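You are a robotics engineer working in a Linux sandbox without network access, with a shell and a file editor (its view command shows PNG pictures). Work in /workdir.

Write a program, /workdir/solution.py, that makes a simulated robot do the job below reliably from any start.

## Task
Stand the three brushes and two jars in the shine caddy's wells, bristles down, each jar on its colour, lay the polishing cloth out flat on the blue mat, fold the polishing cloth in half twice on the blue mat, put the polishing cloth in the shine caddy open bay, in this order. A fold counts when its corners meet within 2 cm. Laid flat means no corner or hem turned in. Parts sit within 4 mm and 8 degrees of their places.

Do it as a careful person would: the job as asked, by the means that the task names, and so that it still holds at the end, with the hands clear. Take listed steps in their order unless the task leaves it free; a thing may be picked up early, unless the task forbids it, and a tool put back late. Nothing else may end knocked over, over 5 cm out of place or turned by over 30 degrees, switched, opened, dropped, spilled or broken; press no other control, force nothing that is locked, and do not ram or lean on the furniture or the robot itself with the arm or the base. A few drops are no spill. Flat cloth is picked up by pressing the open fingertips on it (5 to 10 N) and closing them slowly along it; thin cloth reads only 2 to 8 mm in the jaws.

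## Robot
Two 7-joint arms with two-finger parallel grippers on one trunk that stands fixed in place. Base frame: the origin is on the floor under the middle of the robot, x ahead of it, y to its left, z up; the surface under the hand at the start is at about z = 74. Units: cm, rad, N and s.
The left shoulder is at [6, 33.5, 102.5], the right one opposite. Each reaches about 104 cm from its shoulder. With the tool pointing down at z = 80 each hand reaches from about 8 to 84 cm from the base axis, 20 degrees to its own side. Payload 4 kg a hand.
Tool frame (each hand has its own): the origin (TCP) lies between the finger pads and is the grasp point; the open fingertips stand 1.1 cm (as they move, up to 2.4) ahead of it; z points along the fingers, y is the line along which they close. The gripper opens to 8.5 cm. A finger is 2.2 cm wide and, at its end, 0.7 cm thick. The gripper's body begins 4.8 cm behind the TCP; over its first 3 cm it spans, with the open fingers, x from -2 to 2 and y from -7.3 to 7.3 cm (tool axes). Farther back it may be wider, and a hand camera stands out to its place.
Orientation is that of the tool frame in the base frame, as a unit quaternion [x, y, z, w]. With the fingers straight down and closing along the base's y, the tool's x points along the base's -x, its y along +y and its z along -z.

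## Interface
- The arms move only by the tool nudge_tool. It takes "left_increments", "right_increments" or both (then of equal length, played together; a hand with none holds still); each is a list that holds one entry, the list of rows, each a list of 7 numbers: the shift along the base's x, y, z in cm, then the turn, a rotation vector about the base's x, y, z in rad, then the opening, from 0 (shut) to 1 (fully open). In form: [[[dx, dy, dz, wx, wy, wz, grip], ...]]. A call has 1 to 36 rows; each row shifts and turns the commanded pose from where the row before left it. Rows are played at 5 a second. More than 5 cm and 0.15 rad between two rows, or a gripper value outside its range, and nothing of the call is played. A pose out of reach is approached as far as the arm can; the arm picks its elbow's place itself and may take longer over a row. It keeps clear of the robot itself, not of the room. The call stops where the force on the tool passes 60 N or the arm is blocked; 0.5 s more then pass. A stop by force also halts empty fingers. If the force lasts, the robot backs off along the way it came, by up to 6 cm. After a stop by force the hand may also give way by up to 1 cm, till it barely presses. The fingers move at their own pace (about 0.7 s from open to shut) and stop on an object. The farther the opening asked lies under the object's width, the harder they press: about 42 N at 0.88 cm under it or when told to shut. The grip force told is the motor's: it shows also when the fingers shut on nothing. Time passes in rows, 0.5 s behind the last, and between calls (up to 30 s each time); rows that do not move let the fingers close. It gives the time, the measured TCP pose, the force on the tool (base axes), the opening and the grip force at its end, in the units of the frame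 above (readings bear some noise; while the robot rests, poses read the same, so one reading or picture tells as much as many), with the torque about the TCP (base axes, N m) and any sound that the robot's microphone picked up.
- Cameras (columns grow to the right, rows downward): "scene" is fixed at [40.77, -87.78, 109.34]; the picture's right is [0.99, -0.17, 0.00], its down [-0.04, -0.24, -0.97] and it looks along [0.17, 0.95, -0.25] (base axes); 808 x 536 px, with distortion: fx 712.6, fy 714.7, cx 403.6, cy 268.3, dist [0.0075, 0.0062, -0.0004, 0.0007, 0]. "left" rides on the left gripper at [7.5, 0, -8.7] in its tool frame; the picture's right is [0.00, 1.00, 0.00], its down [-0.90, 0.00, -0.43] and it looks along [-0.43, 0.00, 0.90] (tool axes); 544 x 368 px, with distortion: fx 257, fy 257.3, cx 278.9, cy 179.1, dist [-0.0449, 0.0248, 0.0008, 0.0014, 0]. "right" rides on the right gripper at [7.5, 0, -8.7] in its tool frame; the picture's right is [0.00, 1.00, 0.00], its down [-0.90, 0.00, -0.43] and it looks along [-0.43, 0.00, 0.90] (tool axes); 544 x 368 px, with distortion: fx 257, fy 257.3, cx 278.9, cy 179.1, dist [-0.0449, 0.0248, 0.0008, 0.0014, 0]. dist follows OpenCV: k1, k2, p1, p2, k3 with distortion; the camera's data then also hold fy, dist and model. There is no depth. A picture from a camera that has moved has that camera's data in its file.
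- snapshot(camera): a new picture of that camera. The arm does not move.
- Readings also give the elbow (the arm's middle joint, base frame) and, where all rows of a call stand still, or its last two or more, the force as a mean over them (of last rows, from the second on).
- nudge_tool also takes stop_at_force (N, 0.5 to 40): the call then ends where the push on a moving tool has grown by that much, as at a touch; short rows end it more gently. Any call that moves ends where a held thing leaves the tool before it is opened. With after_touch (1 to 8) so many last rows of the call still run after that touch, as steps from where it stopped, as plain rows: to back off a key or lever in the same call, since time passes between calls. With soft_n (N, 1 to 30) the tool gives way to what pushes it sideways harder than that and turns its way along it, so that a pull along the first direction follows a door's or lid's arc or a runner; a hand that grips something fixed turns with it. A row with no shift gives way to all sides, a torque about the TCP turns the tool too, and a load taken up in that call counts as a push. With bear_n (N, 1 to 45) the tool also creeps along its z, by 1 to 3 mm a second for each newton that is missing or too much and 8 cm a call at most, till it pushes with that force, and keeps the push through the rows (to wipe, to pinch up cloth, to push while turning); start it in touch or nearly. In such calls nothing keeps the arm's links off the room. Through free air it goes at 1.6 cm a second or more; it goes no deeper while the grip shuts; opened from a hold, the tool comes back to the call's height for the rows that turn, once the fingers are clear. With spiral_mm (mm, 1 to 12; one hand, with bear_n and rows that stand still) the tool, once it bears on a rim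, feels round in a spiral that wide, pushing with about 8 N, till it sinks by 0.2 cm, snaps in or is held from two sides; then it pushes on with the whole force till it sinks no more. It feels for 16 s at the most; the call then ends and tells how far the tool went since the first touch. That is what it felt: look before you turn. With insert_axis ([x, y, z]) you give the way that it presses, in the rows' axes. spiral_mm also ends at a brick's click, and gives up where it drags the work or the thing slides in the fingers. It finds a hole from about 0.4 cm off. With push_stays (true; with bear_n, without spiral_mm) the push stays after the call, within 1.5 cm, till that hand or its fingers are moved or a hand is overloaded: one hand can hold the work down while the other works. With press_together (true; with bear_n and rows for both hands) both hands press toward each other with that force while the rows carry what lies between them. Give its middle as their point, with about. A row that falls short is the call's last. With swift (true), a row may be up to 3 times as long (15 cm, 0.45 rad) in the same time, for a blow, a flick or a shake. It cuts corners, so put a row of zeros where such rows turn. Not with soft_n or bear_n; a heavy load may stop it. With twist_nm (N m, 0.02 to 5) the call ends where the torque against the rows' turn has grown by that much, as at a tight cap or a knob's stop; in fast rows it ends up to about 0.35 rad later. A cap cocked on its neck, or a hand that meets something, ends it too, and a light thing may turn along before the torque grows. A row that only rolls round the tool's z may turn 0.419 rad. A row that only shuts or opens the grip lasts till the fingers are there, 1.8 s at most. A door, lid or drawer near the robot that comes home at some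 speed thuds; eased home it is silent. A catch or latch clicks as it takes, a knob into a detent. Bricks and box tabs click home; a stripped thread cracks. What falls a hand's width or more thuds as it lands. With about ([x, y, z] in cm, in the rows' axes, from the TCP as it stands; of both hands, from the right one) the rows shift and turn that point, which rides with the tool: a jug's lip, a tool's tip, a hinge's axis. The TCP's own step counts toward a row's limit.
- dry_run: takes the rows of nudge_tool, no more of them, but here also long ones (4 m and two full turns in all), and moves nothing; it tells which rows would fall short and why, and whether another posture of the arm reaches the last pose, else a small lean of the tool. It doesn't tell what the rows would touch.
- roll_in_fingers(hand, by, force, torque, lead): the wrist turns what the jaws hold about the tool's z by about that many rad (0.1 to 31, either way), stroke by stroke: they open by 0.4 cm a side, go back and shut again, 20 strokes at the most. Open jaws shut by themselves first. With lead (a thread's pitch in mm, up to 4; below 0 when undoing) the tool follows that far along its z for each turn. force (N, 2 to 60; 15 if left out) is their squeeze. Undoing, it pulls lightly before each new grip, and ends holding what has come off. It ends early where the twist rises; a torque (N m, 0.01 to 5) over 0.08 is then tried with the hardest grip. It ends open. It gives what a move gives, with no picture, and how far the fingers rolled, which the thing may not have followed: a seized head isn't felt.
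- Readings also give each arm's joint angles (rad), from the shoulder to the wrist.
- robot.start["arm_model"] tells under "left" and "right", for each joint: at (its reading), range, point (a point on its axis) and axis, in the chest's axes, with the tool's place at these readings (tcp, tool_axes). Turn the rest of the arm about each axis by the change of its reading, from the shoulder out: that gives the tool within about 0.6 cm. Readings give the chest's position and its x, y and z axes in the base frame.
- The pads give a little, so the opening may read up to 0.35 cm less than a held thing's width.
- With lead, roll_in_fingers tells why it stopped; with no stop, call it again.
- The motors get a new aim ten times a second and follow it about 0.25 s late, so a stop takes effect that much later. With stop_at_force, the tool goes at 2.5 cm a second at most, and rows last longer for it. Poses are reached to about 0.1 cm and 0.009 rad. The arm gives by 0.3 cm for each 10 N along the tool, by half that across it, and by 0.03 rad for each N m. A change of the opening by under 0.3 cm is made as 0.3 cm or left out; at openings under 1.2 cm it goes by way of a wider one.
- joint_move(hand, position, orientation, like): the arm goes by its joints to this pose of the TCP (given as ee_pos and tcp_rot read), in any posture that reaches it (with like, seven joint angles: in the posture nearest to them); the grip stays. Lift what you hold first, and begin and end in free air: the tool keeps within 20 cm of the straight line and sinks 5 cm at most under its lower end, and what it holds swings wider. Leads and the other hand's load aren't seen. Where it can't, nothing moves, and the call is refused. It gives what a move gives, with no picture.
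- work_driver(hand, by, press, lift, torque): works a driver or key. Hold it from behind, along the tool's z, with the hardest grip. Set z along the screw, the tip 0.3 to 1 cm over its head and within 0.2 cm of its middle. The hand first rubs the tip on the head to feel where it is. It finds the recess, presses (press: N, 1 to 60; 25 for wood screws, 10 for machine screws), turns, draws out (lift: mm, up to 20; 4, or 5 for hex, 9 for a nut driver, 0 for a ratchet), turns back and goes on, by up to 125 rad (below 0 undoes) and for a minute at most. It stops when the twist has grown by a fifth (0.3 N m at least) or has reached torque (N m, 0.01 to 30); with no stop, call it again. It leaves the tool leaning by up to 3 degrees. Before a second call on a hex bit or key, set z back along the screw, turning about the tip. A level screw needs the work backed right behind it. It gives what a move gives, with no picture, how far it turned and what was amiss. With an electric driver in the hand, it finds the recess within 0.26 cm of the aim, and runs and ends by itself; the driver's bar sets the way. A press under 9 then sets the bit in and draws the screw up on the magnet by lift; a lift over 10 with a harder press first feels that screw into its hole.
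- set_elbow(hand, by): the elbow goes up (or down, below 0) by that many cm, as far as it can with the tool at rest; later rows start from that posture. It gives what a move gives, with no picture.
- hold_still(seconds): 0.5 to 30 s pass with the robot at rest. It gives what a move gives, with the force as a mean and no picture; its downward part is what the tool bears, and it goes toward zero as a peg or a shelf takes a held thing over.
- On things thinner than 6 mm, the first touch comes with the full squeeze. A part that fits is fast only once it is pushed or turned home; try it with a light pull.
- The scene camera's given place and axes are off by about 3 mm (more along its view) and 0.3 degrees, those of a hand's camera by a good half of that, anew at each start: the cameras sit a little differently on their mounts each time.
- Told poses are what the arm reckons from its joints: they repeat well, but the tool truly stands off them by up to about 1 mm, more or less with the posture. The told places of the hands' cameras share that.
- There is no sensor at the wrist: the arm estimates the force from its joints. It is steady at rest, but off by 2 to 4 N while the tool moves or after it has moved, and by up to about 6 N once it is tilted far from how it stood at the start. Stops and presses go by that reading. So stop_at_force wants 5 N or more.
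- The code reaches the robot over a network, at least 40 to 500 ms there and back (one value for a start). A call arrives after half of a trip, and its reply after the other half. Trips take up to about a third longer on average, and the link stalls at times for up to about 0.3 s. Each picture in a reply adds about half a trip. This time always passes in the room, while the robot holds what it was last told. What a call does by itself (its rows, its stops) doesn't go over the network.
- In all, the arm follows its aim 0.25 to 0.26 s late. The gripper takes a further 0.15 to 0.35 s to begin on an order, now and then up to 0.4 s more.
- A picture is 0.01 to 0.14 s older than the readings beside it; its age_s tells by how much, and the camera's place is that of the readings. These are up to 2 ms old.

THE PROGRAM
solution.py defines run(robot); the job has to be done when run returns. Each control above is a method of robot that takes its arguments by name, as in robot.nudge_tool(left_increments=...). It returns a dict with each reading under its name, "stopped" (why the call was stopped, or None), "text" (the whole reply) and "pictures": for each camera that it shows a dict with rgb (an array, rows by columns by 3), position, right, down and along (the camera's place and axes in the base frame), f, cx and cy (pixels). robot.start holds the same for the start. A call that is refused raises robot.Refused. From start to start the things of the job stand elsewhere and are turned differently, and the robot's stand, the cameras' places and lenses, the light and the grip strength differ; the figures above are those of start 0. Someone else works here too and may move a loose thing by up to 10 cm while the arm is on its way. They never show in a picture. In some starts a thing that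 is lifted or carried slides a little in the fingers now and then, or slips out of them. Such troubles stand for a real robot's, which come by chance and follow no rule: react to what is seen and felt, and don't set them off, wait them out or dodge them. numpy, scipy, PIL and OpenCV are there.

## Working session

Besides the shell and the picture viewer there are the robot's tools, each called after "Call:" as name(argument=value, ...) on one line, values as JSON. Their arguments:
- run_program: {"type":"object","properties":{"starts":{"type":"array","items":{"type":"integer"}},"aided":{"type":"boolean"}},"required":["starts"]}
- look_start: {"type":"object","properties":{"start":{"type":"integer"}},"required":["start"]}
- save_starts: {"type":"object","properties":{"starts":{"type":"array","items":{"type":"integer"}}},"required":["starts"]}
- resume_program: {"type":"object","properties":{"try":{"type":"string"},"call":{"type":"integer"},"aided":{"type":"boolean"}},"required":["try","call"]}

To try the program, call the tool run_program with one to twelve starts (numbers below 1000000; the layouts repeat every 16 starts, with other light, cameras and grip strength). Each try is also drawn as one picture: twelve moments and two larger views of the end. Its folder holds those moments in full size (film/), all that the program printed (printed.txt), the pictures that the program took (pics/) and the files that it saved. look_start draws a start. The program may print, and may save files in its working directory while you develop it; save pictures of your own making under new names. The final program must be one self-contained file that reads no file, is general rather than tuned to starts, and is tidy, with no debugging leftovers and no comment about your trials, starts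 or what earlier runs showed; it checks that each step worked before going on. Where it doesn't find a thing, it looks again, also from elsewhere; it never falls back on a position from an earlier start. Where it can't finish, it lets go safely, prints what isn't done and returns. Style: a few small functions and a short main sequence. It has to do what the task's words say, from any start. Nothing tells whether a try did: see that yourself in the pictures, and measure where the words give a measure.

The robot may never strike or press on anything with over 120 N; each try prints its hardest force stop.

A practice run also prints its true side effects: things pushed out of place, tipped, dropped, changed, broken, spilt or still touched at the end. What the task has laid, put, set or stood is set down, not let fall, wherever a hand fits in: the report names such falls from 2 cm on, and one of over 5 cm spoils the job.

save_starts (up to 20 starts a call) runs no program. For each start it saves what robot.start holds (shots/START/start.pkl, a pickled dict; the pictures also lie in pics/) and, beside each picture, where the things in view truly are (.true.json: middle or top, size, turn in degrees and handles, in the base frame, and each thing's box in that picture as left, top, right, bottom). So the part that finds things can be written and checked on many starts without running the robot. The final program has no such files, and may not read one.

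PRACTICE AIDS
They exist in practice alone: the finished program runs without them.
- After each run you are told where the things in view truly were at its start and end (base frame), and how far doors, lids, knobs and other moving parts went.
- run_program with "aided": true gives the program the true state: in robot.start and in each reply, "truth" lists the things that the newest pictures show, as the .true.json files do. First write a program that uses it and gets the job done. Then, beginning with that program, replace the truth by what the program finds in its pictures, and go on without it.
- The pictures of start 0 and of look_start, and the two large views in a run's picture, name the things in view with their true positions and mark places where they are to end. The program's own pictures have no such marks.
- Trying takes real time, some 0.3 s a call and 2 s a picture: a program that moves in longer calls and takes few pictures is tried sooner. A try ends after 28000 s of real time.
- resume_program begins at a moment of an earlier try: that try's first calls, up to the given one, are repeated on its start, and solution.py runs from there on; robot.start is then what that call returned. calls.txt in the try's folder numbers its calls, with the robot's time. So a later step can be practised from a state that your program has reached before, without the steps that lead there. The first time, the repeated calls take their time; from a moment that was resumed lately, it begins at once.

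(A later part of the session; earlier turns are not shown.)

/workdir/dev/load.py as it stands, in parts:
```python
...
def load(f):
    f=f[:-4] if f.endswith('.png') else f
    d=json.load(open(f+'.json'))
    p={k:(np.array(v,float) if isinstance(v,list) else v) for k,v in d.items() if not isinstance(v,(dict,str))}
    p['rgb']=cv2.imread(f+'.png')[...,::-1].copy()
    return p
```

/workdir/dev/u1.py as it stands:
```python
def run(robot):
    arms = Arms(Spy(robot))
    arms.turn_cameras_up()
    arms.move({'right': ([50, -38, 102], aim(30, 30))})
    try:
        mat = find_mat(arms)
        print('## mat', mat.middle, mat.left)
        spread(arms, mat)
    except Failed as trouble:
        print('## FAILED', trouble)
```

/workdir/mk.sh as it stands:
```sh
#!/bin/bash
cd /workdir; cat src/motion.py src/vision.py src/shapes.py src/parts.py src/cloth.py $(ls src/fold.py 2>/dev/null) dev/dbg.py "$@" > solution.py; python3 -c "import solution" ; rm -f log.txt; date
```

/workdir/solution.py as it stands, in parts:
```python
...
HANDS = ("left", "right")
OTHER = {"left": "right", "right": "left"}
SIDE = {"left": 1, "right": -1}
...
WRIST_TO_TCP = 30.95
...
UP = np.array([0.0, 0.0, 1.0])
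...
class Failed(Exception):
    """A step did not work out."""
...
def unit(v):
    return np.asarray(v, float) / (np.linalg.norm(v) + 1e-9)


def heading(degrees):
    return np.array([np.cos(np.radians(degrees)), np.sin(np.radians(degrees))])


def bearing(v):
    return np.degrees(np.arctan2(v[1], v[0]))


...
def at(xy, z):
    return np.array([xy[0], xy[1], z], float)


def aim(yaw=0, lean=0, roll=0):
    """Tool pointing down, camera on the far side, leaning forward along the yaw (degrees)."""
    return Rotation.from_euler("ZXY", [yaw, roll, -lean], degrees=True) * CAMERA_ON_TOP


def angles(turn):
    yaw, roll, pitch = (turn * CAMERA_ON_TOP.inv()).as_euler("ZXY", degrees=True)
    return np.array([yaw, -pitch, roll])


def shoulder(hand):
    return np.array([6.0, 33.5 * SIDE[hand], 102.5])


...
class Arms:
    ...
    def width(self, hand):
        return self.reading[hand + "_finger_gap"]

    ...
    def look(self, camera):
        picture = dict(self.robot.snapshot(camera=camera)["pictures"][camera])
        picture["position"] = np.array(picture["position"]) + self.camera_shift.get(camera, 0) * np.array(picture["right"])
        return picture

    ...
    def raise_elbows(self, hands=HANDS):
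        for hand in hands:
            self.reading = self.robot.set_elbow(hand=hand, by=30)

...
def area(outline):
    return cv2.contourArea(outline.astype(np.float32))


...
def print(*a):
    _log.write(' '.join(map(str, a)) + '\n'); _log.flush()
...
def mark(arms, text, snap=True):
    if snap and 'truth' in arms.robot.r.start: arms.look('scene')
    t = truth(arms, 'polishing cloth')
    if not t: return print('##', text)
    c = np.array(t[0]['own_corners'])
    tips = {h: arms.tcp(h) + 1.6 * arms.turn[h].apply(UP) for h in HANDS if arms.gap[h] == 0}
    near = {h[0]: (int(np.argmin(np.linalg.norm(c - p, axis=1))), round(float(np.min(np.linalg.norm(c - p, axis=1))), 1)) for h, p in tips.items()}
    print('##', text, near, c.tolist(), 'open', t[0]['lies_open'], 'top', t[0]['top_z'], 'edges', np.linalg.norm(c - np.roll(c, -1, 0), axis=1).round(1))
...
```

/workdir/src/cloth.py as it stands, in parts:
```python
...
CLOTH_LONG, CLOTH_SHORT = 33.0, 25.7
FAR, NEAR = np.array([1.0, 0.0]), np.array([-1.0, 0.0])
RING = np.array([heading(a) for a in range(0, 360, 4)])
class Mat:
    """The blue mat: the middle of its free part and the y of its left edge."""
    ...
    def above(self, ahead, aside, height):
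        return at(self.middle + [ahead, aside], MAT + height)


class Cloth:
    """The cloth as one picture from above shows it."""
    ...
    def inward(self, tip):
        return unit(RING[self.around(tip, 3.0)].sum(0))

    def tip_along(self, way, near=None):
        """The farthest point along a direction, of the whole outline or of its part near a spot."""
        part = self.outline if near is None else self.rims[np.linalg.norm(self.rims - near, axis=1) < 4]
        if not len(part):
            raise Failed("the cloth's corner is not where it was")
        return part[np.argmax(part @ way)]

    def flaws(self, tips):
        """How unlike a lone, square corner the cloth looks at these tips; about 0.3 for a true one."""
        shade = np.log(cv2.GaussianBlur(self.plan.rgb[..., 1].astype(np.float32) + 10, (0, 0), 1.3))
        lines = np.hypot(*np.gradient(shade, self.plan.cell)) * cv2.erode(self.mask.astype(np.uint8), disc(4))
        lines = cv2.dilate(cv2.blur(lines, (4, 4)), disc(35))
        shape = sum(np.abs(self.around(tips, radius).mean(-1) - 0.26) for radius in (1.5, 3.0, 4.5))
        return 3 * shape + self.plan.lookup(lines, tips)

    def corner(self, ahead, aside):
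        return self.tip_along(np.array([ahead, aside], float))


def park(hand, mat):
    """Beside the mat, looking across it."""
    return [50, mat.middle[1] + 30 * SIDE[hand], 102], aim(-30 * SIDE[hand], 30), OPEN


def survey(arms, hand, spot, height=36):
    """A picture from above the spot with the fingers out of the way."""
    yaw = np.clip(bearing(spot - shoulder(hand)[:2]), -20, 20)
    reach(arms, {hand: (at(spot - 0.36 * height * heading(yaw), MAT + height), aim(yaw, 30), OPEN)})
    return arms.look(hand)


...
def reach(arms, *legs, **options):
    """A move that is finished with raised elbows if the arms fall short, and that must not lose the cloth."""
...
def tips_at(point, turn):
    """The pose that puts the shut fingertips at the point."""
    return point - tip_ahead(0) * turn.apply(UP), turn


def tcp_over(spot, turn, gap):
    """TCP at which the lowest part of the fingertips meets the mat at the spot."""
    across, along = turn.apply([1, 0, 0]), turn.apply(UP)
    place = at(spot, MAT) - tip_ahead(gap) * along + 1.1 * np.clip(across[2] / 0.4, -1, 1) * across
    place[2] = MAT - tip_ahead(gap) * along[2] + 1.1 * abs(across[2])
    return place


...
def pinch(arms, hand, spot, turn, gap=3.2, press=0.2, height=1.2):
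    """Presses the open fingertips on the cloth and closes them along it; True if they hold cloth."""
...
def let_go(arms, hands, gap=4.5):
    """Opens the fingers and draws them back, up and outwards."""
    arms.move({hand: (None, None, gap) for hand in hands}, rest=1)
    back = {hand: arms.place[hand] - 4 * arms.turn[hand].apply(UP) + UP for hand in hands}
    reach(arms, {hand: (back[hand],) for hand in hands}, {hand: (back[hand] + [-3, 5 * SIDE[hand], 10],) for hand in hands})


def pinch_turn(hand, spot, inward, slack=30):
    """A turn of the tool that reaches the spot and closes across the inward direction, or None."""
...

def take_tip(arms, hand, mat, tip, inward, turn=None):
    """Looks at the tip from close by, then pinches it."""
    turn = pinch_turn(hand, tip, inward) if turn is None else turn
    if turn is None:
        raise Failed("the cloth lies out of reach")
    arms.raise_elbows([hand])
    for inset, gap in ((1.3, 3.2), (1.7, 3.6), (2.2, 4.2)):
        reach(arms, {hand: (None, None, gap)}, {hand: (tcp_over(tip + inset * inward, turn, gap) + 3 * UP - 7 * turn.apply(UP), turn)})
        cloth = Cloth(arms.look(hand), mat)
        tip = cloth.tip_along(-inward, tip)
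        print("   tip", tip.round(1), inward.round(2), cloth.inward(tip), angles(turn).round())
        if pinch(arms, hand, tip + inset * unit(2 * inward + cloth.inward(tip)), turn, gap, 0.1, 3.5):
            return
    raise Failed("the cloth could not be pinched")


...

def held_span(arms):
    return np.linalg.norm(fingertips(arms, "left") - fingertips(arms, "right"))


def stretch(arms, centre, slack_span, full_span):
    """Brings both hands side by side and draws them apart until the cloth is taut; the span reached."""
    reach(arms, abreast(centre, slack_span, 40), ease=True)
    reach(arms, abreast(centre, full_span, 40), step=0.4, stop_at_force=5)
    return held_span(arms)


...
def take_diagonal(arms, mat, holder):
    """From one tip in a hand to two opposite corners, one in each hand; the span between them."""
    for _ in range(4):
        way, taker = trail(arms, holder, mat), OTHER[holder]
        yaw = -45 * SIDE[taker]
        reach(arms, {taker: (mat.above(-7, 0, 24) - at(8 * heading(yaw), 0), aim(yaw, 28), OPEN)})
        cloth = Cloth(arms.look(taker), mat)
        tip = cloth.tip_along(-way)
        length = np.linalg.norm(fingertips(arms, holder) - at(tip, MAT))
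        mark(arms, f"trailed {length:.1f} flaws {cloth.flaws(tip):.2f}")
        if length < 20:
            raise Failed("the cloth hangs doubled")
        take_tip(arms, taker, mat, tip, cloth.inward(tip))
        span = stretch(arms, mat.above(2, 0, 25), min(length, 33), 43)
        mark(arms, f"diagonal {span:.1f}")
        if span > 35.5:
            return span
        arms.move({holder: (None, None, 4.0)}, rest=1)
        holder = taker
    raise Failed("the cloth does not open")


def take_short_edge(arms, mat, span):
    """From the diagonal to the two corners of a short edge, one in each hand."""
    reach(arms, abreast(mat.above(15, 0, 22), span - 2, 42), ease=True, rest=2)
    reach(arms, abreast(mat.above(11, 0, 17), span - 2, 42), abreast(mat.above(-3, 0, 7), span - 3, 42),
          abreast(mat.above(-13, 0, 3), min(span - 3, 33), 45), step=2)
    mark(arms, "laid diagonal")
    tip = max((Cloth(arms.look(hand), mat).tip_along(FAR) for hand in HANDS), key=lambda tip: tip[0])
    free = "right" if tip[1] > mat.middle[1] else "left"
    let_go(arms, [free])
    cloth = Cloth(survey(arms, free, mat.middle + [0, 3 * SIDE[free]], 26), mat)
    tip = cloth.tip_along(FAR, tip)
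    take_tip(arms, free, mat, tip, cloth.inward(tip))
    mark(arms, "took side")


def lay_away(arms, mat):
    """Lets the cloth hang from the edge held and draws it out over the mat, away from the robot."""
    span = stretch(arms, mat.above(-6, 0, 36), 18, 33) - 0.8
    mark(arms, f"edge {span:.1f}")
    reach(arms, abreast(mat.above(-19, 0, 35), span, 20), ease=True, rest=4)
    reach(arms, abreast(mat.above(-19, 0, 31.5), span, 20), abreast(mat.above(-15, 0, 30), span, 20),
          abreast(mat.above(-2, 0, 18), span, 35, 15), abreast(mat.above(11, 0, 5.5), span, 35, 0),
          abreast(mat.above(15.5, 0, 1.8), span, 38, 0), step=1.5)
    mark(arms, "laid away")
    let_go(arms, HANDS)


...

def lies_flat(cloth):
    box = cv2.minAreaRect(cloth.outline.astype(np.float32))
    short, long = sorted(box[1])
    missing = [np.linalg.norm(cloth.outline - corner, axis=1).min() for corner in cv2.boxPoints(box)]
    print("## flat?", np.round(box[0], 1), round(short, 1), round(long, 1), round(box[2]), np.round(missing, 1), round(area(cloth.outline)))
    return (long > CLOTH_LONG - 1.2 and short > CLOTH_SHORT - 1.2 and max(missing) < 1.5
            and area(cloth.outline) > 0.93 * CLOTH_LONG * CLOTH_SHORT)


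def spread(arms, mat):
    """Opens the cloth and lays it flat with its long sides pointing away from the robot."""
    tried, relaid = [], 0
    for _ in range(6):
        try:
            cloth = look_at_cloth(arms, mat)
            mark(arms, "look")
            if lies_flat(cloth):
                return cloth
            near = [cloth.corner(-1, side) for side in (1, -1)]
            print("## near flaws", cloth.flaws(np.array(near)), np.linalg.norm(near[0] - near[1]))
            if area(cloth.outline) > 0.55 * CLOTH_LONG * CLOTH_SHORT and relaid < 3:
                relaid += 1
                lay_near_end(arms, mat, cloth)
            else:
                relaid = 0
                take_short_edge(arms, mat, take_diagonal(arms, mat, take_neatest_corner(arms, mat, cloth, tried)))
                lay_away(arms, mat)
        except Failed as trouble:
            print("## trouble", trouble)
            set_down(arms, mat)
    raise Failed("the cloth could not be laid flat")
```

View /workdir/v/a.png

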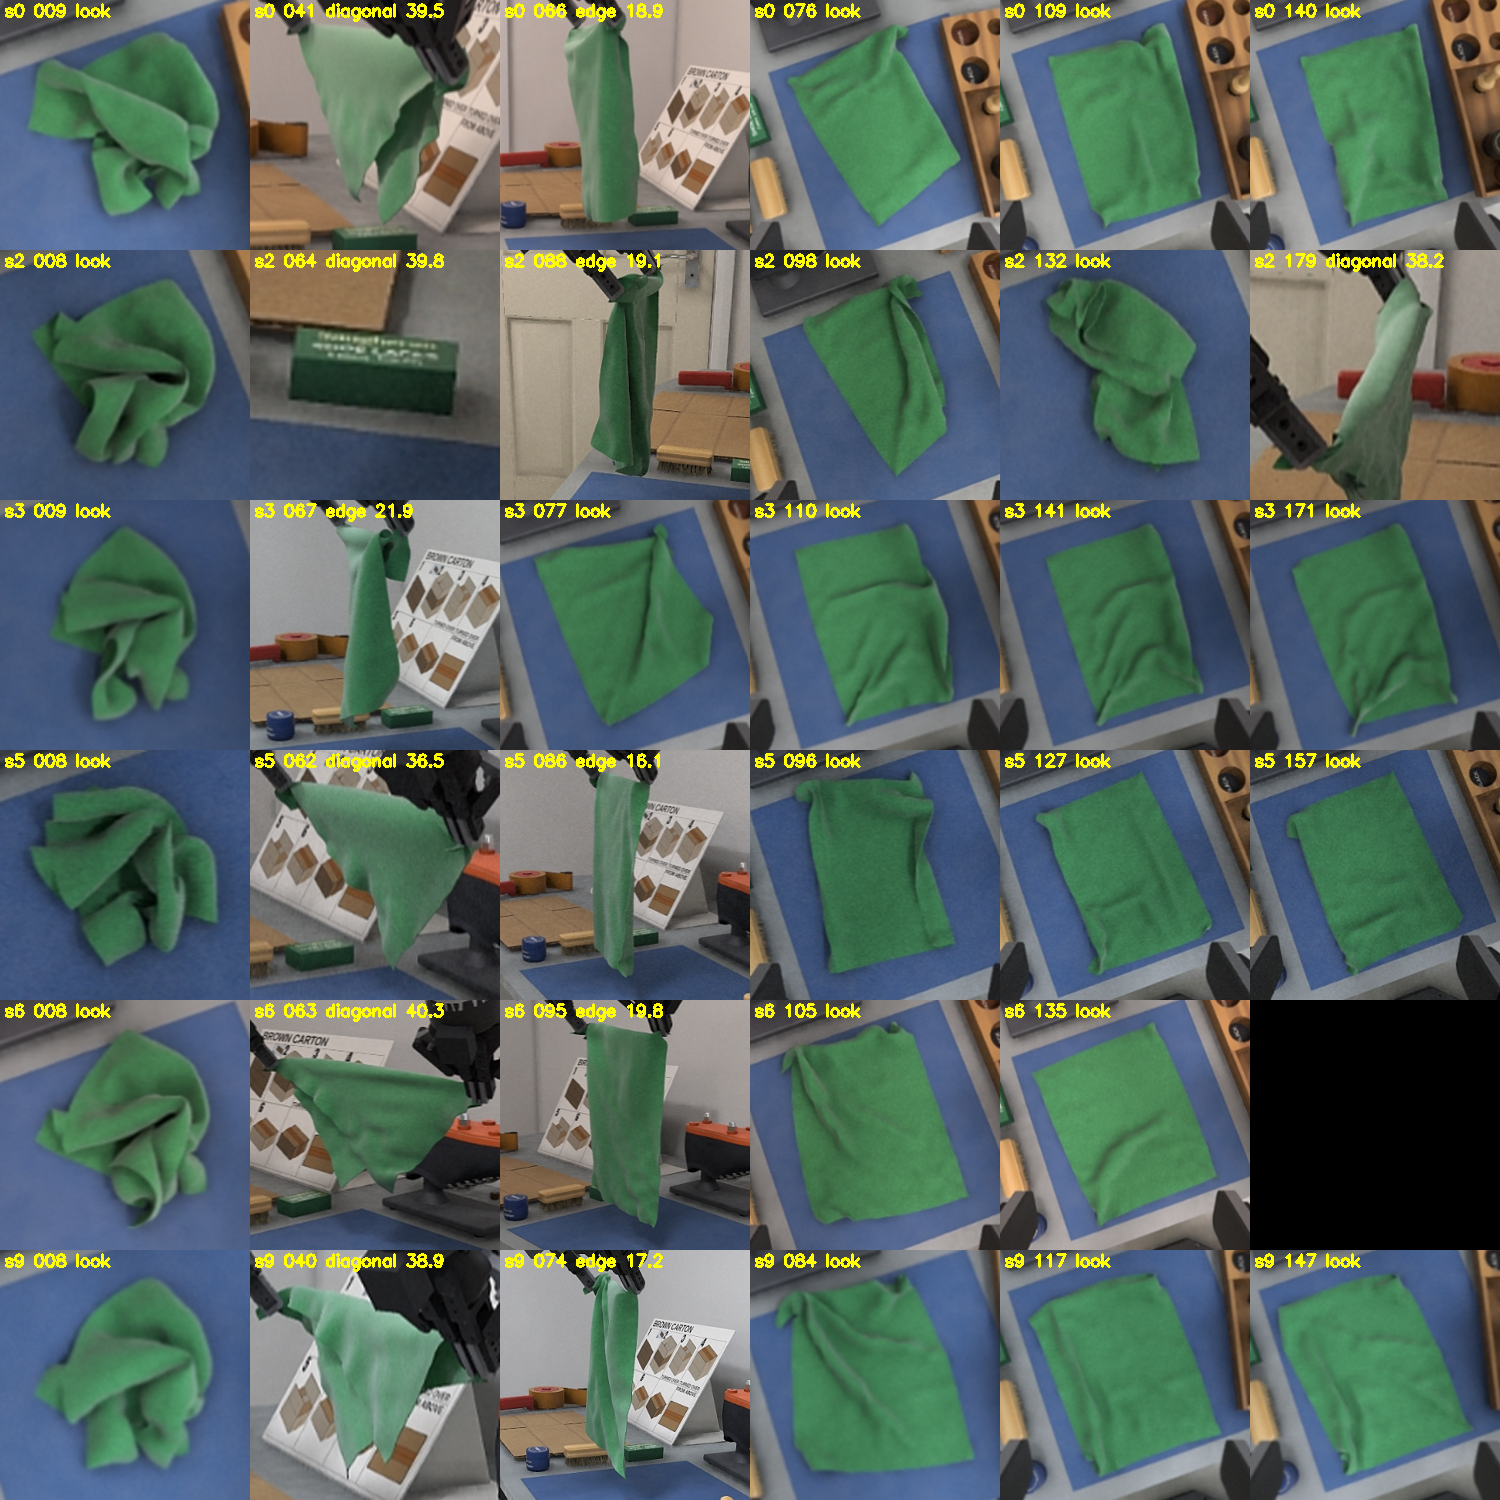

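```bash
cd /workdir; cp src/cloth.py dev/cloth_v3.py; python3 - <<'EOF'
s=open('src/cloth.py').read()
a=s.index('def take_tip('); b=s.index('def held_span(')
s=s[:a]+'''def take(arms, hand, mat, tip, inward, turn, grips):
    """Looks at a tip of the cloth from close by and tries the grips, each an offset from it and an opening."""
    arms.raise_elbows([hand])
    for offset, gap in grips:
        reach(arms, {hand: (None, None, gap)}, {hand: (tcp_over(tip + offset, turn, gap) + 3 * UP - 7 * turn.apply(UP), turn)})
        tip = Cloth(arms.look(hand), mat).tip_along(-inward, tip)
        print("   tip", tip.round(1), inward.round(2), angles(turn).round())
        if pinch(arms, hand, tip + offset, turn, gap, 0.15, 3.5):
            return
    raise Failed("the cloth could not be pinched")


def take_tip(arms, hand, mat, tip, inward):
    """Pinches a tip of the cloth from its two sides."""
    turn = pinch_turn(hand, tip, inward)
    if turn is None:
        raise Failed("the cloth lies out of reach")
    take(arms, hand, mat, tip, inward, turn, [(1.3 * inward, 3.2), (1.7 * inward, 3.6), (2.2 * inward, 4.2)])


def take_hem(arms, hand, mat, corner, along):
    """Pinches across the near hem where it starts at the corner, so that the cloth leaves the fingers flat."""
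    ahead = SIDE[hand] * np.array([-along[1], along[0]])
    grips = [(0.9 * along + 0.6 * ahead, 3.4), (1.2 * along + 1.6 * ahead, 3.4), (1.6 * along + 2.2 * ahead, 4.2)]
    take(arms, hand, mat, corner, unit(along + ahead), aim(bearing(along), 25), grips)


def pair(centre, span, left, right, line=90):
    """Both hands with the given turns, their fingertips this far apart along a line through the centre."""
    half = at(span / 2 * heading(line), 0)
    return {"left": tips_at(centre + half, left), "right": tips_at(centre - half, right)}


def abreast(centre, span, lean=40):
    """Both hands side by side, pointing ahead."""
    return pair(centre, span, aim(-25, lean), aim(25, lean))


def facing(centre, span, tilt):
    """Both hands side by side with their pads in one plane, which is tilted away from the robot."""
    return pair(centre, span, aim(-90, 25, tilt), aim(90, 25, -tilt))


'''+s[b:]
a=s.index('def take_short_edge('); b=s.index('def lies_flat(')
s=s[:a]+'''def take_long_edge(arms, mat, span):
    """From the diagonal to the two corners of a long edge: the right hand changes to a side corner."""
    reach(arms, abreast(mat.above(15, 0, 22), span - 2, 42), ease=True, rest=2)
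    reach(arms, abreast(mat.above(11, 0, 17), span - 2, 42), abreast(mat.above(-3, 0, 8.5), span - 3, 42),
          abreast(mat.above(-13, 0, 7), min(span - 3, 34), 45), step=2)
    mark(arms, "laid diagonal")
    let_go(arms, ["right"])
    cloth = Cloth(survey(arms, "right", mat.middle + [2, -3], 26), mat)
    tip = cloth.tip_along(heading(-24))
    mark(arms, f"hand side {tip} {cloth.flaws(tip):.2f}")
    take_tip(arms, "right", mat, tip, cloth.inward(tip))
    mark(arms, "took side")


def lay_sideways(arms, mat):
    """Draws the cloth from left to right over the mat by the long edge held, the right hand's side nearest."""
    span = stretch(arms, mat.above(0, 0, 32), 20, 33) - 0.8
    mark(arms, f"edge {span:.1f}")
    if span < 21.5:
        raise Failed("the hands do not hold a long edge")
    start = mat.left + 0.5 - mat.middle[1]

    def pose(aside, height, line=0):
        return pair(mat.above(span / 2 - 13, aside, height), span, aim(-20, 42), aim(45, 40), line)

    reach(arms, pose(start / 2, 30, 45), pose(start - 1, 29), step=2.5)
    reach(arms, pose(start, 27), ease=True, rest=4)
    mark(arms, "hanging")
    reach(arms, pose(start, 23), pose(start - 4, 21.5), pose(-7, 6), pose(-10, 3.5), step=1.5)
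    mark(arms, "laid sideways")
    let_go(arms, HANDS)


def lay_near_end(arms, mat, cloth):
    """Lifts the cloth by its two near corners and lays it out towards the robot."""
    corners = {hand: cloth.corner(-1, SIDE[hand]) for hand in HANDS}
    reach(arms, {"left": park("left", mat)})
    for hand in HANDS:
        take_hem(arms, hand, mat, corners[hand], unit(corners[OTHER[hand]] - corners[hand]))
    span = min(held_span(arms), HEM_SPAN - 1)
    mark(arms, f"took near {held_span(arms):.1f} w {arms.width('left')} {arms.width('right')}")
    reach(arms, facing(mat.above(-8, 0, 14), span, 10), facing(mat.above(0, 0, 27), span, 25), facing(mat.above(6, 0, 37), span, 45), step=3)
    reach(arms, facing(mat.above(6, 0, 37), HEM_SPAN, 45), step=0.4, stop_at_force=5)
    span = held_span(arms) - 0.3
    reach(arms, facing(mat.above(18.5, 0, 35), span, 58), ease=True, rest=4, step=2)
    mark(arms, f"hanging {span:.1f}")
    reach(arms, facing(mat.above(18.5, 0, 31), span, 56), facing(mat.above(14.5, 0, 29.5), span, 50),
          facing(mat.above(0, 0, 15.5), span, 35), facing(mat.above(-12, 0, 3.5), span, 25),
          facing(mat.above(-15.6, 0, 1.2), span, 15), step=1.5)
    mark(arms, "laid near")
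    let_go(arms, HANDS, 3)


'''+s[b:]
s=s.replace('''    reach(arms, abreast(centre, slack_span, 40), ease=True)
    reach(arms, abreast(centre, full_span, 40), step=0.4, stop_at_force=5)''','''    reach(arms, abreast(centre, slack_span), ease=True)
    reach(arms, abreast(centre, full_span), step=0.4, stop_at_force=5)''')
s=s.replace("FAR, NEAR = np","HEM_SPAN = CLOTH_SHORT - 3.6\nFAR, NEAR = np")
s=s.replace("if span > 35.5:","if span > 36.8:")
s=s.replace('''            if area(cloth.outline) > 0.55 * CLOTH_LONG * CLOTH_SHORT and relaid < 3:''','''            if area(cloth.outline) > 0.5 * CLOTH_LONG * CLOTH_SHORT and relaid < 2 and np.linalg.norm(near[0] - near[1]) > 18:''')
s=s.replace('''take_short_edge(arms, mat, take_diagonal''','''take_long_edge(arms, mat, take_diagonal''').replace("lay_away(arms, mat)","lay_sideways(arms, mat)")
s=s.replace("    for _ in range(6):\n        try:","    for _ in range(4):\n        try:")
open('src/cloth.py','w').write(s)
EOF
./mk.sh dev/u1.py; python3 - <<'EOF'
import sys; sys.path.insert(0,'/workdir')
from solution import *
import builtins,pickle
def d(h,p,t): return round(float(np.linalg.norm(p-WRIST_TO_TCP*t.apply(UP)-shoulder(h))),1)
for mid,left in ((3,20.5),(6.7,20.5),(13,30.5)):
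    mat=Mat([70.8,mid],left); start=left+.5-mid; span=28
    P=lambda a,h,line=0: pair(mat.above(span/2-13,a,h),span,aim(-20,42),aim(45,40),line)
    L=[P(start/2,30,45),P(start,27),P(-10,3.5),facing(mat.above(6,0,37),22,45),facing(mat.above(18.5,0,35),22,58),facing(mat.above(14.5,0,29.5),22,50),facing(mat.above(0,0,15.5),22,35),facing(mat.above(0,0,27),22,25)]
    builtins.print([[d(h,*l[h]) for h in HANDS] for l in L])
st=pickle.load(open('/workdir/shots/0/start.pkl','rb'))
builtins.print([(j['range']) for j in st['arm_model']['left']['joints']] if 'joints' in st['arm_model']['left'] else st['arm_model']['left'])
EOF
```

```text
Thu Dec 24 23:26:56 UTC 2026
[[60.9, 53.1], [63.5, 58.9], [67.4, 38.4], [58.1, 58.9], [62.2, 63.0], [60.0, 60.9], [49.2, 50.2], [58.4, 59.3]]
[[60.8, 53.8], [63.5, 58.9], [65.7, 39.6], [57.8, 59.7], [62.0, 63.8], [59.8, 61.7], [49.0, 51.2], [58.2, 60.1]]
[[61.1, 57.7], [63.5, 66.0], [63.1, 42.4], [58.0, 61.6], [62.1, 65.5], [60.0, 63.5], [49.1, 53.4], [58.3, 62.0]]
{'at': [-0.05341, 0.50388, -0.60266, 1.41354, 0.28676, 1.31249, 2.57733], 'range': [[-3.05433, 3.05433], [-2.19911, 2.19911], [-3.05433, 3.05433], [0.03491, 2.53073], [-3.05433, 3.05433], [-2.04204, 2.04204], [-3.05433, 3.05433]], 'point': [[6.0, 33.0, -12.84], [5.97, 33.54, 0.0], [16.08, 34.72, 18.42], [25.94, 34.72, 37.02], [42.68, 23.4, 31.86], [51.32, 17.91, 29.15], [51.3, 17.9, 12.41]], 'axis': [[0.0, 0.0, -1.0], [-0.0534, 0.9986, 0.0], [0.4822, 0.0258, 0.8757], [0.4516, 0.8492, -0.2737], [0.8169, -0.5169, -0.2558], [0.5347, 0.8451, -0.0003], [-0.0005, 0.0, -1.0]], 'slides': [False, False, False, False, False, False, False], 'tcp': [51.3, 17.9, -1.8], 'tool_axes': [[-1.0, -0.0002, 0.0005], [-0.0002, 1.0, 0.0], [-0.0005, 0.0, -1.0]]}
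```

```bash
cd /workdir; sed -i 's/span, 58)/span, 52)/; s/span, 56)/span, 51)/; s/29.5), span, 50)/29.5), span, 46)/' src/cloth.py; ./mk.sh dev/u1.py
```

```text
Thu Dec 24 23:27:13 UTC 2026
```

Call:
run_program(starts=[0,2,3,5,7,9], aided=true)

```text
start 0: the program ran to its end; ended at 371 s after 182 calls; force stops 0; side effects: none; picture: runs/047_start0/film.png
truly, at the start (base frame, cm): black cream jar middle [62.6, -14.1, 77.1], turned -7.0 degrees; brown cream jar middle [54.9, -13.1, 77.1], turned -7.0 degrees; dauber brush middle [69.2, -14.7, 78.8], turned -98.0 degrees; dauber brush middle [68.2, -22.6, 78.7], turned -98.0 degrees; shine brush middle [57.7, -21.2, 76.9], turned -7.0 degrees; polishing cloth middle [77.4, 1.1, 76.0], its own corners [[69.3, 7.5, 74.2], [68.4, -2.6, 74.2], [84.4, -0.2, 74.3], [81.9, 13.2, 74.5]], 34% lying open; blue mat top [70.8, 3.0, 74.1], turned -90.0 degrees; shine caddy open bay top [61.3, -17.6, 74.9], turned -7.0 degrees; navy cream jar middle [57.3, 26.3, 76.1], turned -90.0 degrees; thumb nut middle [55.8, -41.2, 74.7], turned -90.0 degrees; suede brush middle [68.3, 26.3, 76.0], turned -2.0 degrees; thumb nut middle [62.0, -41.2, 74.7], turned -90.0 degrees; spacer middle [55.8, -46.8, 75.7], turned -90.0 degrees; spacer middle [62.0, -46.8, 75.7], turned -90.0 degrees; thumb nut middle [68.2, -41.2, 74.7], turned -90.0 degrees; shine caddy middle [67.9, -18.5, 75.5], turned -7.0 degrees
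truly, at the end (base frame, cm): black cream jar middle [62.6, -14.2, 77.1], turned -8.0 degrees; brown cream jar middle [54.9, -13.1, 77.1], turned -8.0 degrees; dauber brush middle [69.2, -14.7, 78.8], turned -98.0 degrees; dauber brush middle [68.2, -22.7, 78.7], turned -98.0 degrees; shine brush middle [57.6, -21.2, 76.9], turned -8.0 degrees; polishing cloth middle [71.4, 3.0, 74.6], its own corners [[59.1, -7.7, 74.2], [83.0, -7.3, 74.2], [87.6, 13.3, 74.4], [56.0, 15.6, 74.4]], 81% lying open; blue mat top [70.8, 3.0, 74.1], turned -90.0 degrees; shine caddy open bay top [61.3, -17.7, 74.9], turned -8.0 degrees; shiny stud middle [95.4, 4.8, 90.8], turned -90.0 degrees; football boot middle [98.3, 6.1, 82.0], turned -90.0 degrees; shiny stud middle [100.9, -1.2, 90.8], turned -90.0 degrees; shiny stud middle [100.3, 16.3, 90.8], turned -90.0 degrees; shine caddy middle [67.9, -18.6, 75.5], turned -8.0 degrees; lace box middle [81.0, 26.3, 75.3], turned 2.0 degrees; suede brush middle [68.3, 26.3, 76.0], turned -2.0 degrees; shiny stud middle [95.3, -17.0, 76.7], turned -90.0 degrees
truly, parts that move: brown carton right top flap turns from 90 (shut) to 0 (open) degrees: -0 at the start, -0 to -0 on the way, -0 at the end; brown carton back wall turns from 90 (shut) to 0 (open) degrees: 178 at the start, 178 to 178 on the way, 178 at the end; brown carton back top flap turns from 90 (shut) to 0 (open) degrees: 0 at the start, 0 to 0 on the way, 0 at the end; brown carton right bottom flap turns from 90 (shut) to 0 (open) degrees: -0 at the start, -0 to -0 on the way, -0 at the end; brown carton back bottom flap turns from 90 (shut) to 0 (open) degrees: 0 at the start, 0 to 0 on the way, 0 at the end; brown carton right wall turns from 90 (shut) to 0 (open)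 degrees: 2 at the start, 2 to 2 on the way, 2 at the end; brown carton front bottom flap turns from 90 (shut) to 0 (open) degrees: 0 at the start, 0 to 0 on the way, 0 at the end

start 2: the program ran to its end; ended at 617 s after 291 calls; force stops 0; side effects: none; picture: runs/047_start2/film.png
truly, at the start (base frame, cm): black cream jar middle [65.2, -23.6, 76.9], turned 0.0 degrees; brown cream jar middle [57.4, -23.6, 76.9], turned 0.0 degrees; dauber brush middle [71.8, -23.3, 78.7], turned -90.0 degrees; dauber brush middle [71.8, -31.3, 78.7], turned -90.0 degrees; shine brush middle [61.2, -31.3, 76.8], turned 0.0 degrees; polishing cloth middle [73.6, -4.6, 76.1], its own corners [[69.5, 3.0, 74.6], [65.0, -3.8, 74.2], [78.8, -6.6, 74.2], [82.2, 3.2, 74.3]], 26% lying open; blue mat top [70.8, 3.0, 74.1], turned -90.0 degrees; shine caddy open bay top [64.3, -27.3, 74.8], turned 0.0 degrees; thumb nut middle [55.8, -41.2, 74.7], turned -90.0 degrees; spacer middle [55.8, -46.8, 75.7], turned -90.0 degrees; thumb nut middle [62.0, -41.2, 74.7], turned -90.0 degrees; spacer middle [62.0, -46.8, 75.7], turned -90.0 degrees; navy cream jar middle [57.3, 26.3, 76.1], turned -90.0 degrees; thumb nut middle [68.2, -41.2, 74.7], turned -90.0 degrees; shine caddy middle [71.0, -27.3, 75.4], turned 0.0 degrees; suede brush middle [68.3, 26.3, 76.0], turned -2.0 degrees
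truly, at the end (base frame, cm): black cream jar middle [65.2, -23.6, 76.9], turned 0.0 degrees; brown cream jar middle [57.4, -23.6, 76.9], turned 0.0 degrees; dauber brush middle [71.8, -23.3, 78.7], turned -90.0 degrees; dauber brush middle [71.8, -31.3, 78.7], turned -90.0 degrees; shine brush middle [61.2, -31.3, 76.8], turned 0.0 degrees; polishing cloth middle [69.8, 1.2, 74.4], its own corners [[85.1, -12.8, 74.7], [53.9, -10.0, 74.7], [54.5, 14.6, 75.5], [86.4, 12.1, 75.3]], 96% lying open; blue mat top [70.8, 3.0, 74.1], turned -90.0 degrees; navy cream jar middle [57.3, 26.3, 76.1], turned -90.0 degrees; suede brush middle [68.3, 26.3, 76.0], turned -2.0 degrees; brown carton right bottom flap middle [58.3, 40.5, 74.5], turned to -0.0 degrees (shut 90.0, open 0.0); brown carton back bottom flap middle [57.9, 44.0, 75.2], turned to 0.0 degrees (shut 90.0, open 0.0); shine caddy middle [71.0, -27.3, 75.4], turned 0.0 degrees; thumb nut middle [55.8, -41.2, 74.7], turned -90.0 degrees; thumb nut middle [62.0, -41.2, 74.7], turned -90.0 degrees; brown carton back wall middle [67.3, 44.0, 75.2], turned to 178.0 degrees (shut 90.0, open 0.0); lace box middle [81.0, 26.3, 75.3], turned 2.0 degrees
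truly, parts that move: brown carton right bottom flap turns from 90 (shut) to 0 (open) degrees: -0 at the start, -0 to -0 on the way, -0 at the end; brown carton back bottom flap turns from 90 (shut) to 0 (open) degrees: 0 at the start, 0 to 0 on the way, 0 at the end; brown carton right wall turns from 90 (shut) to 0 (open) degrees: 2 at the start, 2 to 2 on the way, 2 at the end; brown carton back wall turns from 90 (shut) to 0 (open) degrees: 178 at the start, 178 to 178 on the way, 178 at the end; brown carton right top flap turns from 90 (shut) to 0 (open) degrees: -0 at the start, -0 to -0 on the way, -0 at the end; brown carton back top flap turns from 90 (shut) to 0 (open) degrees: 0 at the start, 0 to 0 on the way, 0 at the end

start 3: the program ran to its end; ended at 603 s after 276 calls; force stops 0; side effects: none; picture: runs/047_start3/film.png
truly, at the start (base frame, cm): black cream jar middle [65.2, -13.6, 76.9], turned 0.0 degrees; brown cream jar middle [57.4, -13.6, 76.9], turned 0.0 degrees; dauber brush middle [71.8, -13.3, 78.7], turned -90.0 degrees; dauber brush middle [71.8, -21.3, 78.7], turned -90.0 degrees; shine brush middle [61.2, -21.3, 76.8], turned 0.0 degrees; polishing cloth middle [71.5, 10.3, 76.3], its own corners [[63.7, 17.2, 74.2], [62.8, 7.3, 74.3], [78.8, 11.3, 74.2], [73.8, 19.6, 74.5]], 27% lying open; blue mat top [70.8, 13.0, 74.1], turned -90.0 degrees; shine caddy open bay top [64.3, -17.3, 74.8], turned 0.0 degrees; navy cream jar middle [57.3, 36.3, 76.1], turned -90.0 degrees; thumb nut middle [55.8, -31.2, 74.7], turned -90.0 degrees; spacer middle [55.8, -36.8, 75.7], turned -90.0 degrees; suede brush middle [68.3, 36.3, 76.0], turned -2.0 degrees; thumb nut middle [62.0, -31.2, 74.7], turned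 -90.0 degrees; spacer middle [62.0, -36.8, 75.7], turned -90.0 degrees; thumb nut middle [68.2, -31.2, 74.7], turned -90.0 degrees; spacer middle [68.2, -36.8, 75.7], turned -90.0 degrees
truly, at the end (base frame, cm): black cream jar middle [65.2, -13.6, 76.9], turned 0.0 degrees; brown cream jar middle [57.4, -13.6, 76.9], turned 0.0 degrees; dauber brush middle [71.8, -13.3, 78.7], turned -90.0 degrees; dauber brush middle [71.8, -21.3, 78.7], turned -90.0 degrees; shine brush middle [61.2, -21.3, 76.8], turned 0.0 degrees; polishing cloth middle [83.2, 14.6, 75.7], its own corners [[72.8, 11.9, 75.2], [85.1, 14.2, 76.9], [72.3, 10.6, 75.6], [81.6, 14.1, 75.5]], 24% lying open; blue mat top [70.8, 13.0, 74.1], turned -90.0 degrees; shine caddy open bay top [64.3, -17.3, 74.8], turned 0.0 degrees; shiny stud middle [95.4, 14.8, 90.8], turned -90.0 degrees; navy cream jar middle [57.3, 36.3, 76.1], turned -90.0 degrees; suede brush middle [68.3, 36.3, 76.0], turned -2.0 degrees; football boot middle [98.3, 16.0, 82.0], turned -90.0 degrees; shiny stud middle [100.9, 8.8, 90.8], turned -90.0 degrees; lace box middle [81.0, 36.3, 75.3], turned 2.0 degrees; shiny stud middle [100.4, 26.3, 90.8], turned -90.0 degrees; brown carton right bottom flap middle [58.3, 50.5, 74.5], turned to -0.0 degrees (shut 90.0, open 0.0)
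truly, parts that move: brown carton right bottom flap turns from 90 (shut) to 0 (open) degrees: -0 at the start, -0 to -0 on the way, -0 at the end; brown carton back bottom flap turns from 90 (shut) to 0 (open) degrees: 0 at the start, 0 to 0 on the way, 0 at the end; brown carton right wall turns from 90 (shut) to 0 (open) degrees: 2 at the start, 2 to 2 on the way, 2 at the end; brown carton back wall turns from 90 (shut) to 0 (open) degrees: 178 at the start, 178 to 178 on the way, 178 at the end; brown carton right top flap turns from 90 (shut) to 0 (open) degrees: -0 at the start, -0 to -0 on the way, -0 at the end; brown carton back top flap turns from 90 (shut) to 0 (open) degrees: 0 at the start, 0 to 0 on the way, 0 at the end; brown carton front bottom flap turns from 90 (shut) to 0 (open) degrees: 0 at the start, 0 to 0 on the way, 0 at the end

start 5: the program ran to its end; ended at 505 s after 242 calls; force stops 0; side effects: none; picture: runs/047_start5/film.png
truly, at the start (base frame, cm): black cream jar middle [65.2, -23.6, 76.9], turned 0.0 degrees; brown cream jar middle [57.4, -23.6, 76.9], turned 0.0 degrees; dauber brush middle [71.8, -23.3, 78.7], turned -90.0 degrees; dauber brush middle [71.8, -31.3, 78.7], turned -90.0 degrees; shine brush middle [61.2, -31.3, 76.8], turned 0.0 degrees; polishing cloth middle [78.4, 0.7, 76.0], its own corners [[69.9, 6.0, 74.2], [72.1, -4.4, 74.2], [86.4, 5.6, 74.2], [83.3, 9.1, 75.0]], 27% lying open; blue mat top [70.8, 3.0, 74.1], turned -90.0 degrees; shine caddy open bay top [64.3, -27.3, 74.8], turned 0.0 degrees; thumb nut middle [55.8, -41.2, 74.7], turned -90.0 degrees; spacer middle [55.8, -46.8, 75.7], turned -90.0 degrees; navy cream jar middle [57.3, 26.3, 76.1], turned -90.0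 degrees; thumb nut middle [62.0, -41.2, 74.7], turned -90.0 degrees; spacer middle [62.0, -46.8, 75.7], turned -90.0 degrees; suede brush middle [68.3, 26.3, 76.0], turned -2.0 degrees; thumb nut middle [68.2, -41.2, 74.7], turned -90.0 degrees; sole brush middle [56.3, -56.5, 76.0], turned -88.0 degrees
truly, at the end (base frame, cm): black cream jar middle [65.2, -23.6, 76.9], turned 0.0 degrees; brown cream jar middle [57.4, -23.6, 76.9], turned 0.0 degrees; dauber brush middle [71.8, -23.3, 78.7], turned -90.0 degrees; dauber brush middle [71.8, -31.3, 78.7], turned -90.0 degrees; shine brush middle [61.2, -31.3, 76.8], turned 0.0 degrees; polishing cloth middle [70.2, 3.4, 74.4], its own corners [[87.2, -8.4, 74.2], [55.3, -8.6, 74.2], [54.0, 15.3, 74.2], [84.9, 15.8, 74.2]], 97% lying open; blue mat top [70.8, 3.0, 74.1], turned -90.0 degrees; navy cream jar middle [57.3, 26.3, 76.1], turned -90.0 degrees; suede brush middle [68.3, 26.3, 76.0], turned -2.0 degrees; brown carton right bottom flap middle [58.3, 40.5, 74.5], turned to -0.0 degrees (shut 90.0, open 0.0); brown carton back bottom flap middle [57.9, 44.0, 75.2], turned to 0.0 degrees (shut 90.0, open 0.0); brown carton right wall middle [67.3, 40.5, 74.5], turned to 2.0 degrees (shut 90.0, open 0.0); shine caddy middle [71.0, -27.3, 75.4], turned 0.0 degrees; thumb nut middle [55.8, -41.2, 74.7], turned -90.0 degrees; brown carton back wall middle [67.3, 44.0, 75.2], turned to 178.0 degrees (shut 90.0, open 0.0); thumb nut middle [62.0, -41.2, 74.7], turned -90.0 degrees
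truly, parts that move: brown carton right wall turns from 90 (shut) to 0 (open) degrees: 2 at the start, 2 to 2 on the way, 2 at the end; brown carton right top flap turns from 90 (shut) to 0 (open) degrees: -0 at the start, -0 to -0 on the way, -0 at the end; brown carton right bottom flap turns from 90 (shut) to 0 (open) degrees: -0 at the start, -0 to -0 on the way, -0 at the end; brown carton back bottom flap turns from 90 (shut) to 0 (open) degrees: 0 at the start, 0 to 0 on the way, 0 at the end; brown carton back wall turns from 90 (shut) to 0 (open) degrees: 178 at the start, 178 to 178 on the way, 178 at the end; brown carton back top flap turns from 90 (shut) to 0 (open) degrees: 0 at the start, 0 to 0 on the way, 0 at the end; brown carton front bottom flap turns from 90 (shut) to 0 (open) degrees: 0 at the start, 0 to 0 on the way, 0 at the end

start 7: the program ran to its end; ended at 350 s after 181 calls; force stops 0; side effects: none; picture: runs/047_start7/film.png
truly, at the start (base frame, cm): black cream jar middle [65.2, -23.6, 76.9], turned 0.0 degrees; brown cream jar middle [57.4, -23.6, 76.9], turned 0.0 degrees; dauber brush middle [71.8, -23.3, 78.7], turned -90.0 degrees; dauber brush middle [71.8, -31.3, 78.7], turned -90.0 degrees; shine brush middle [61.2, -31.3, 76.8], turned 0.0 degrees; polishing cloth middle [77.8, -0.6, 76.2], its own corners [[69.3, 5.1, 74.2], [70.1, -4.4, 74.2], [84.0, 1.8, 74.2], [78.9, 10.3, 74.6]], 27% lying open; blue mat top [70.8, 3.0, 74.1], turned -90.0 degrees; shine caddy open bay top [64.3, -27.3, 74.8], turned 0.0 degrees; navy cream jar middle [57.3, 26.3, 76.1], turned -90.0 degrees; suede brush middle [68.3, 26.3, 76.0], turned -2.0 degrees; thumb nut middle [55.8, -41.2, 74.7], turned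 -90.0 degrees; spacer middle [55.8, -46.8, 75.7], turned -90.0 degrees; thumb nut middle [62.0, -41.2, 74.7], turned -90.0 degrees; spacer middle [62.0, -46.8, 75.7], turned -90.0 degrees; lace box middle [81.0, 26.3, 75.3], turned 2.0 degrees; brown carton right bottom flap middle [58.3, 40.5, 74.5], turned to -0.0 degrees (shut 90.0, open 0.0)
truly, at the end (base frame, cm): black cream jar middle [65.2, -23.6, 76.9], turned 0.0 degrees; brown cream jar middle [57.4, -23.6, 76.9], turned 0.0 degrees; dauber brush middle [71.8, -23.3, 78.7], turned -90.0 degrees; dauber brush middle [71.8, -31.3, 78.7], turned -90.0 degrees; shine brush middle [61.2, -31.3, 76.8], turned 0.0 degrees; polishing cloth middle [75.8, -1.5, 76.0], its own corners [[78.3, 0.7, 75.4], [65.8, -2.5, 75.8], [81.7, 3.9, 75.0], [82.5, 3.2, 74.2]], 23% lying open; blue mat top [70.8, 3.0, 74.1], turned -90.0 degrees; shiny stud middle [95.4, 4.8, 90.8], turned -90.0 degrees; suede brush middle [68.3, 26.3, 76.0], turned -2.0 degrees; football boot middle [98.3, 6.0, 82.0], turned -90.0 degrees; shiny stud middle [100.9, -1.2, 90.8], turned -90.0 degrees; lace box middle [81.0, 26.3, 75.3], turned 2.0 degrees; navy cream jar middle [57.3, 26.3, 76.1], turned -90.0 degrees; shiny stud middle [100.4, 16.3, 90.8], turned -90.0 degrees; shiny stud middle [95.3, -17.0, 76.7], turned -90.0 degrees; shine caddy middle [71.0, -27.3, 75.4], turned 0.0 degrees
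truly, parts that move: brown carton right bottom flap turns from 90 (shut) to 0 (open) degrees: -0 at the start, -0 to -0 on the way, -0 at the end; brown carton right wall turns from 90 (shut) to 0 (open) degrees: 2 at the start, 2 to 2 on the way, 2 at the end; brown carton right top flap turns from 90 (shut) to 0 (open) degrees: -0 at the start, -0 to -0 on the way, -0 at the end; brown carton back bottom flap turns from 90 (shut) to 0 (open) degrees: 0 at the start, 0 to 0 on the way, 0 at the end; brown carton back wall turns from 90 (shut) to 0 (open) degrees: 178 at the start, 178 to 178 on the way, 178 at the end; brown carton back top flap turns from 90 (shut) to 0 (open) degrees: 0 at the start, 0 to 0 on the way, 0 at the end

start 9: the program ran to its end; ended at 631 s after 309 calls; force stops 0; side effects: none; picture: runs/047_start9/film.png
truly, at the start (base frame, cm): black cream jar middle [66.8, -18.6, 77.0], turned -15.0 degrees; brown cream jar middle [59.3, -16.6, 77.0], turned -15.0 degrees; dauber brush middle [73.3, -20.0, 78.8], turned -105.0 degrees; dauber brush middle [71.3, -27.7, 78.7], turned -105.0 degrees; shine brush middle [61.0, -25.0, 76.9], turned -15.0 degrees; polishing cloth middle [73.9, 4.0, 76.1], its own corners [[68.5, 11.6, 74.2], [65.8, 1.8, 74.2], [81.5, 3.1, 74.2], [76.9, 14.6, 74.2]], 28% lying open; blue mat top [70.8, 3.0, 74.1], turned -90.0 degrees; shine caddy open bay top [65.1, -22.0, 74.9], turned -15.0 degrees; navy cream jar middle [57.3, 26.3, 76.1], turned -90.0 degrees; suede brush middle [68.3, 26.3, 76.0], turned -2.0 degrees; thumb nut middle [55.8, -41.2, 74.7], turned -90.0 degrees; thumb nut middle [62.0, -41.2, 74.7], turned -90.0 degrees; spacer middle [55.8, -46.8, 75.7],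 turned -90.0 degrees; spacer middle [62.0, -46.8, 75.7], turned -90.0 degrees; brown carton right bottom flap middle [58.3, 40.5, 74.5], turned to -0.0 degrees (shut 90.0, open 0.0); thumb nut middle [68.2, -41.2, 74.7], turned -90.0 degrees
truly, at the end (base frame, cm): black cream jar middle [66.8, -18.6, 77.0], turned -15.0 degrees; brown cream jar middle [59.3, -16.6, 77.0], turned -15.0 degrees; dauber brush middle [73.3, -20.0, 78.8], turned -105.0 degrees; dauber brush middle [71.3, -27.7, 78.7], turned -105.0 degrees; shine brush middle [61.0, -25.0, 76.9], turned -15.0 degrees; polishing cloth middle [69.6, 2.2, 74.5], its own corners [[84.5, -8.1, 75.6], [57.7, -9.6, 76.5], [53.0, 14.0, 74.2], [85.4, 14.3, 74.5]], 86% lying open; blue mat top [70.8, 3.0, 74.1], turned -90.0 degrees; shine caddy open bay top [65.1, -22.0, 74.9], turned -15.0 degrees; shiny stud middle [95.4, 4.8, 90.8], turned -90.0 degrees; shiny stud middle [100.9, -1.2, 90.8], turned -90.0 degrees; football boot middle [98.3, 6.0, 82.0], turned -90.0 degrees; shiny stud middle [100.4, 16.3, 90.8], turned -90.0 degrees; shiny stud middle [95.3, -17.0, 76.7], turned -90.0 degrees; lace box middle [81.0, 26.3, 75.3], turned 2.0 degrees; shine caddy middle [71.5, -23.6, 75.5], turned -15.0 degrees; suede brush middle [68.3, 26.3, 76.0], turned -2.0 degrees
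truly, parts that move: brown carton right bottom flap turns from 90 (shut) to 0 (open) degrees: -0 at the start, -0 to -0 on the way, -0 at the end; brown carton right wall turns from 90 (shut) to 0 (open) degrees: 2 at the start, 2 to 2 on the way, 2 at the end; brown carton right top flap turns from 90 (shut) to 0 (open) degrees: -0 at the start, -0 to -0 on the way, -0 at the end; brown carton back wall turns from 90 (shut) to 0 (open) degrees: 178 at the start, 178 to 178 on the way, 178 at the end; brown carton back bottom flap turns from 90 (shut) to 0 (open) degrees: 0 at the start, 0 to 0 on the way, 0 at the end; brown carton back top flap turns from 90 (shut) to 0 (open) degrees: 0 at the start, 0 to 0 on the way, 0 at the end; brown carton front bottom flap turns from 90 (shut) to 0 (open) degrees: 0 at the start, 0 to 0 on the way, 0 at the end
```

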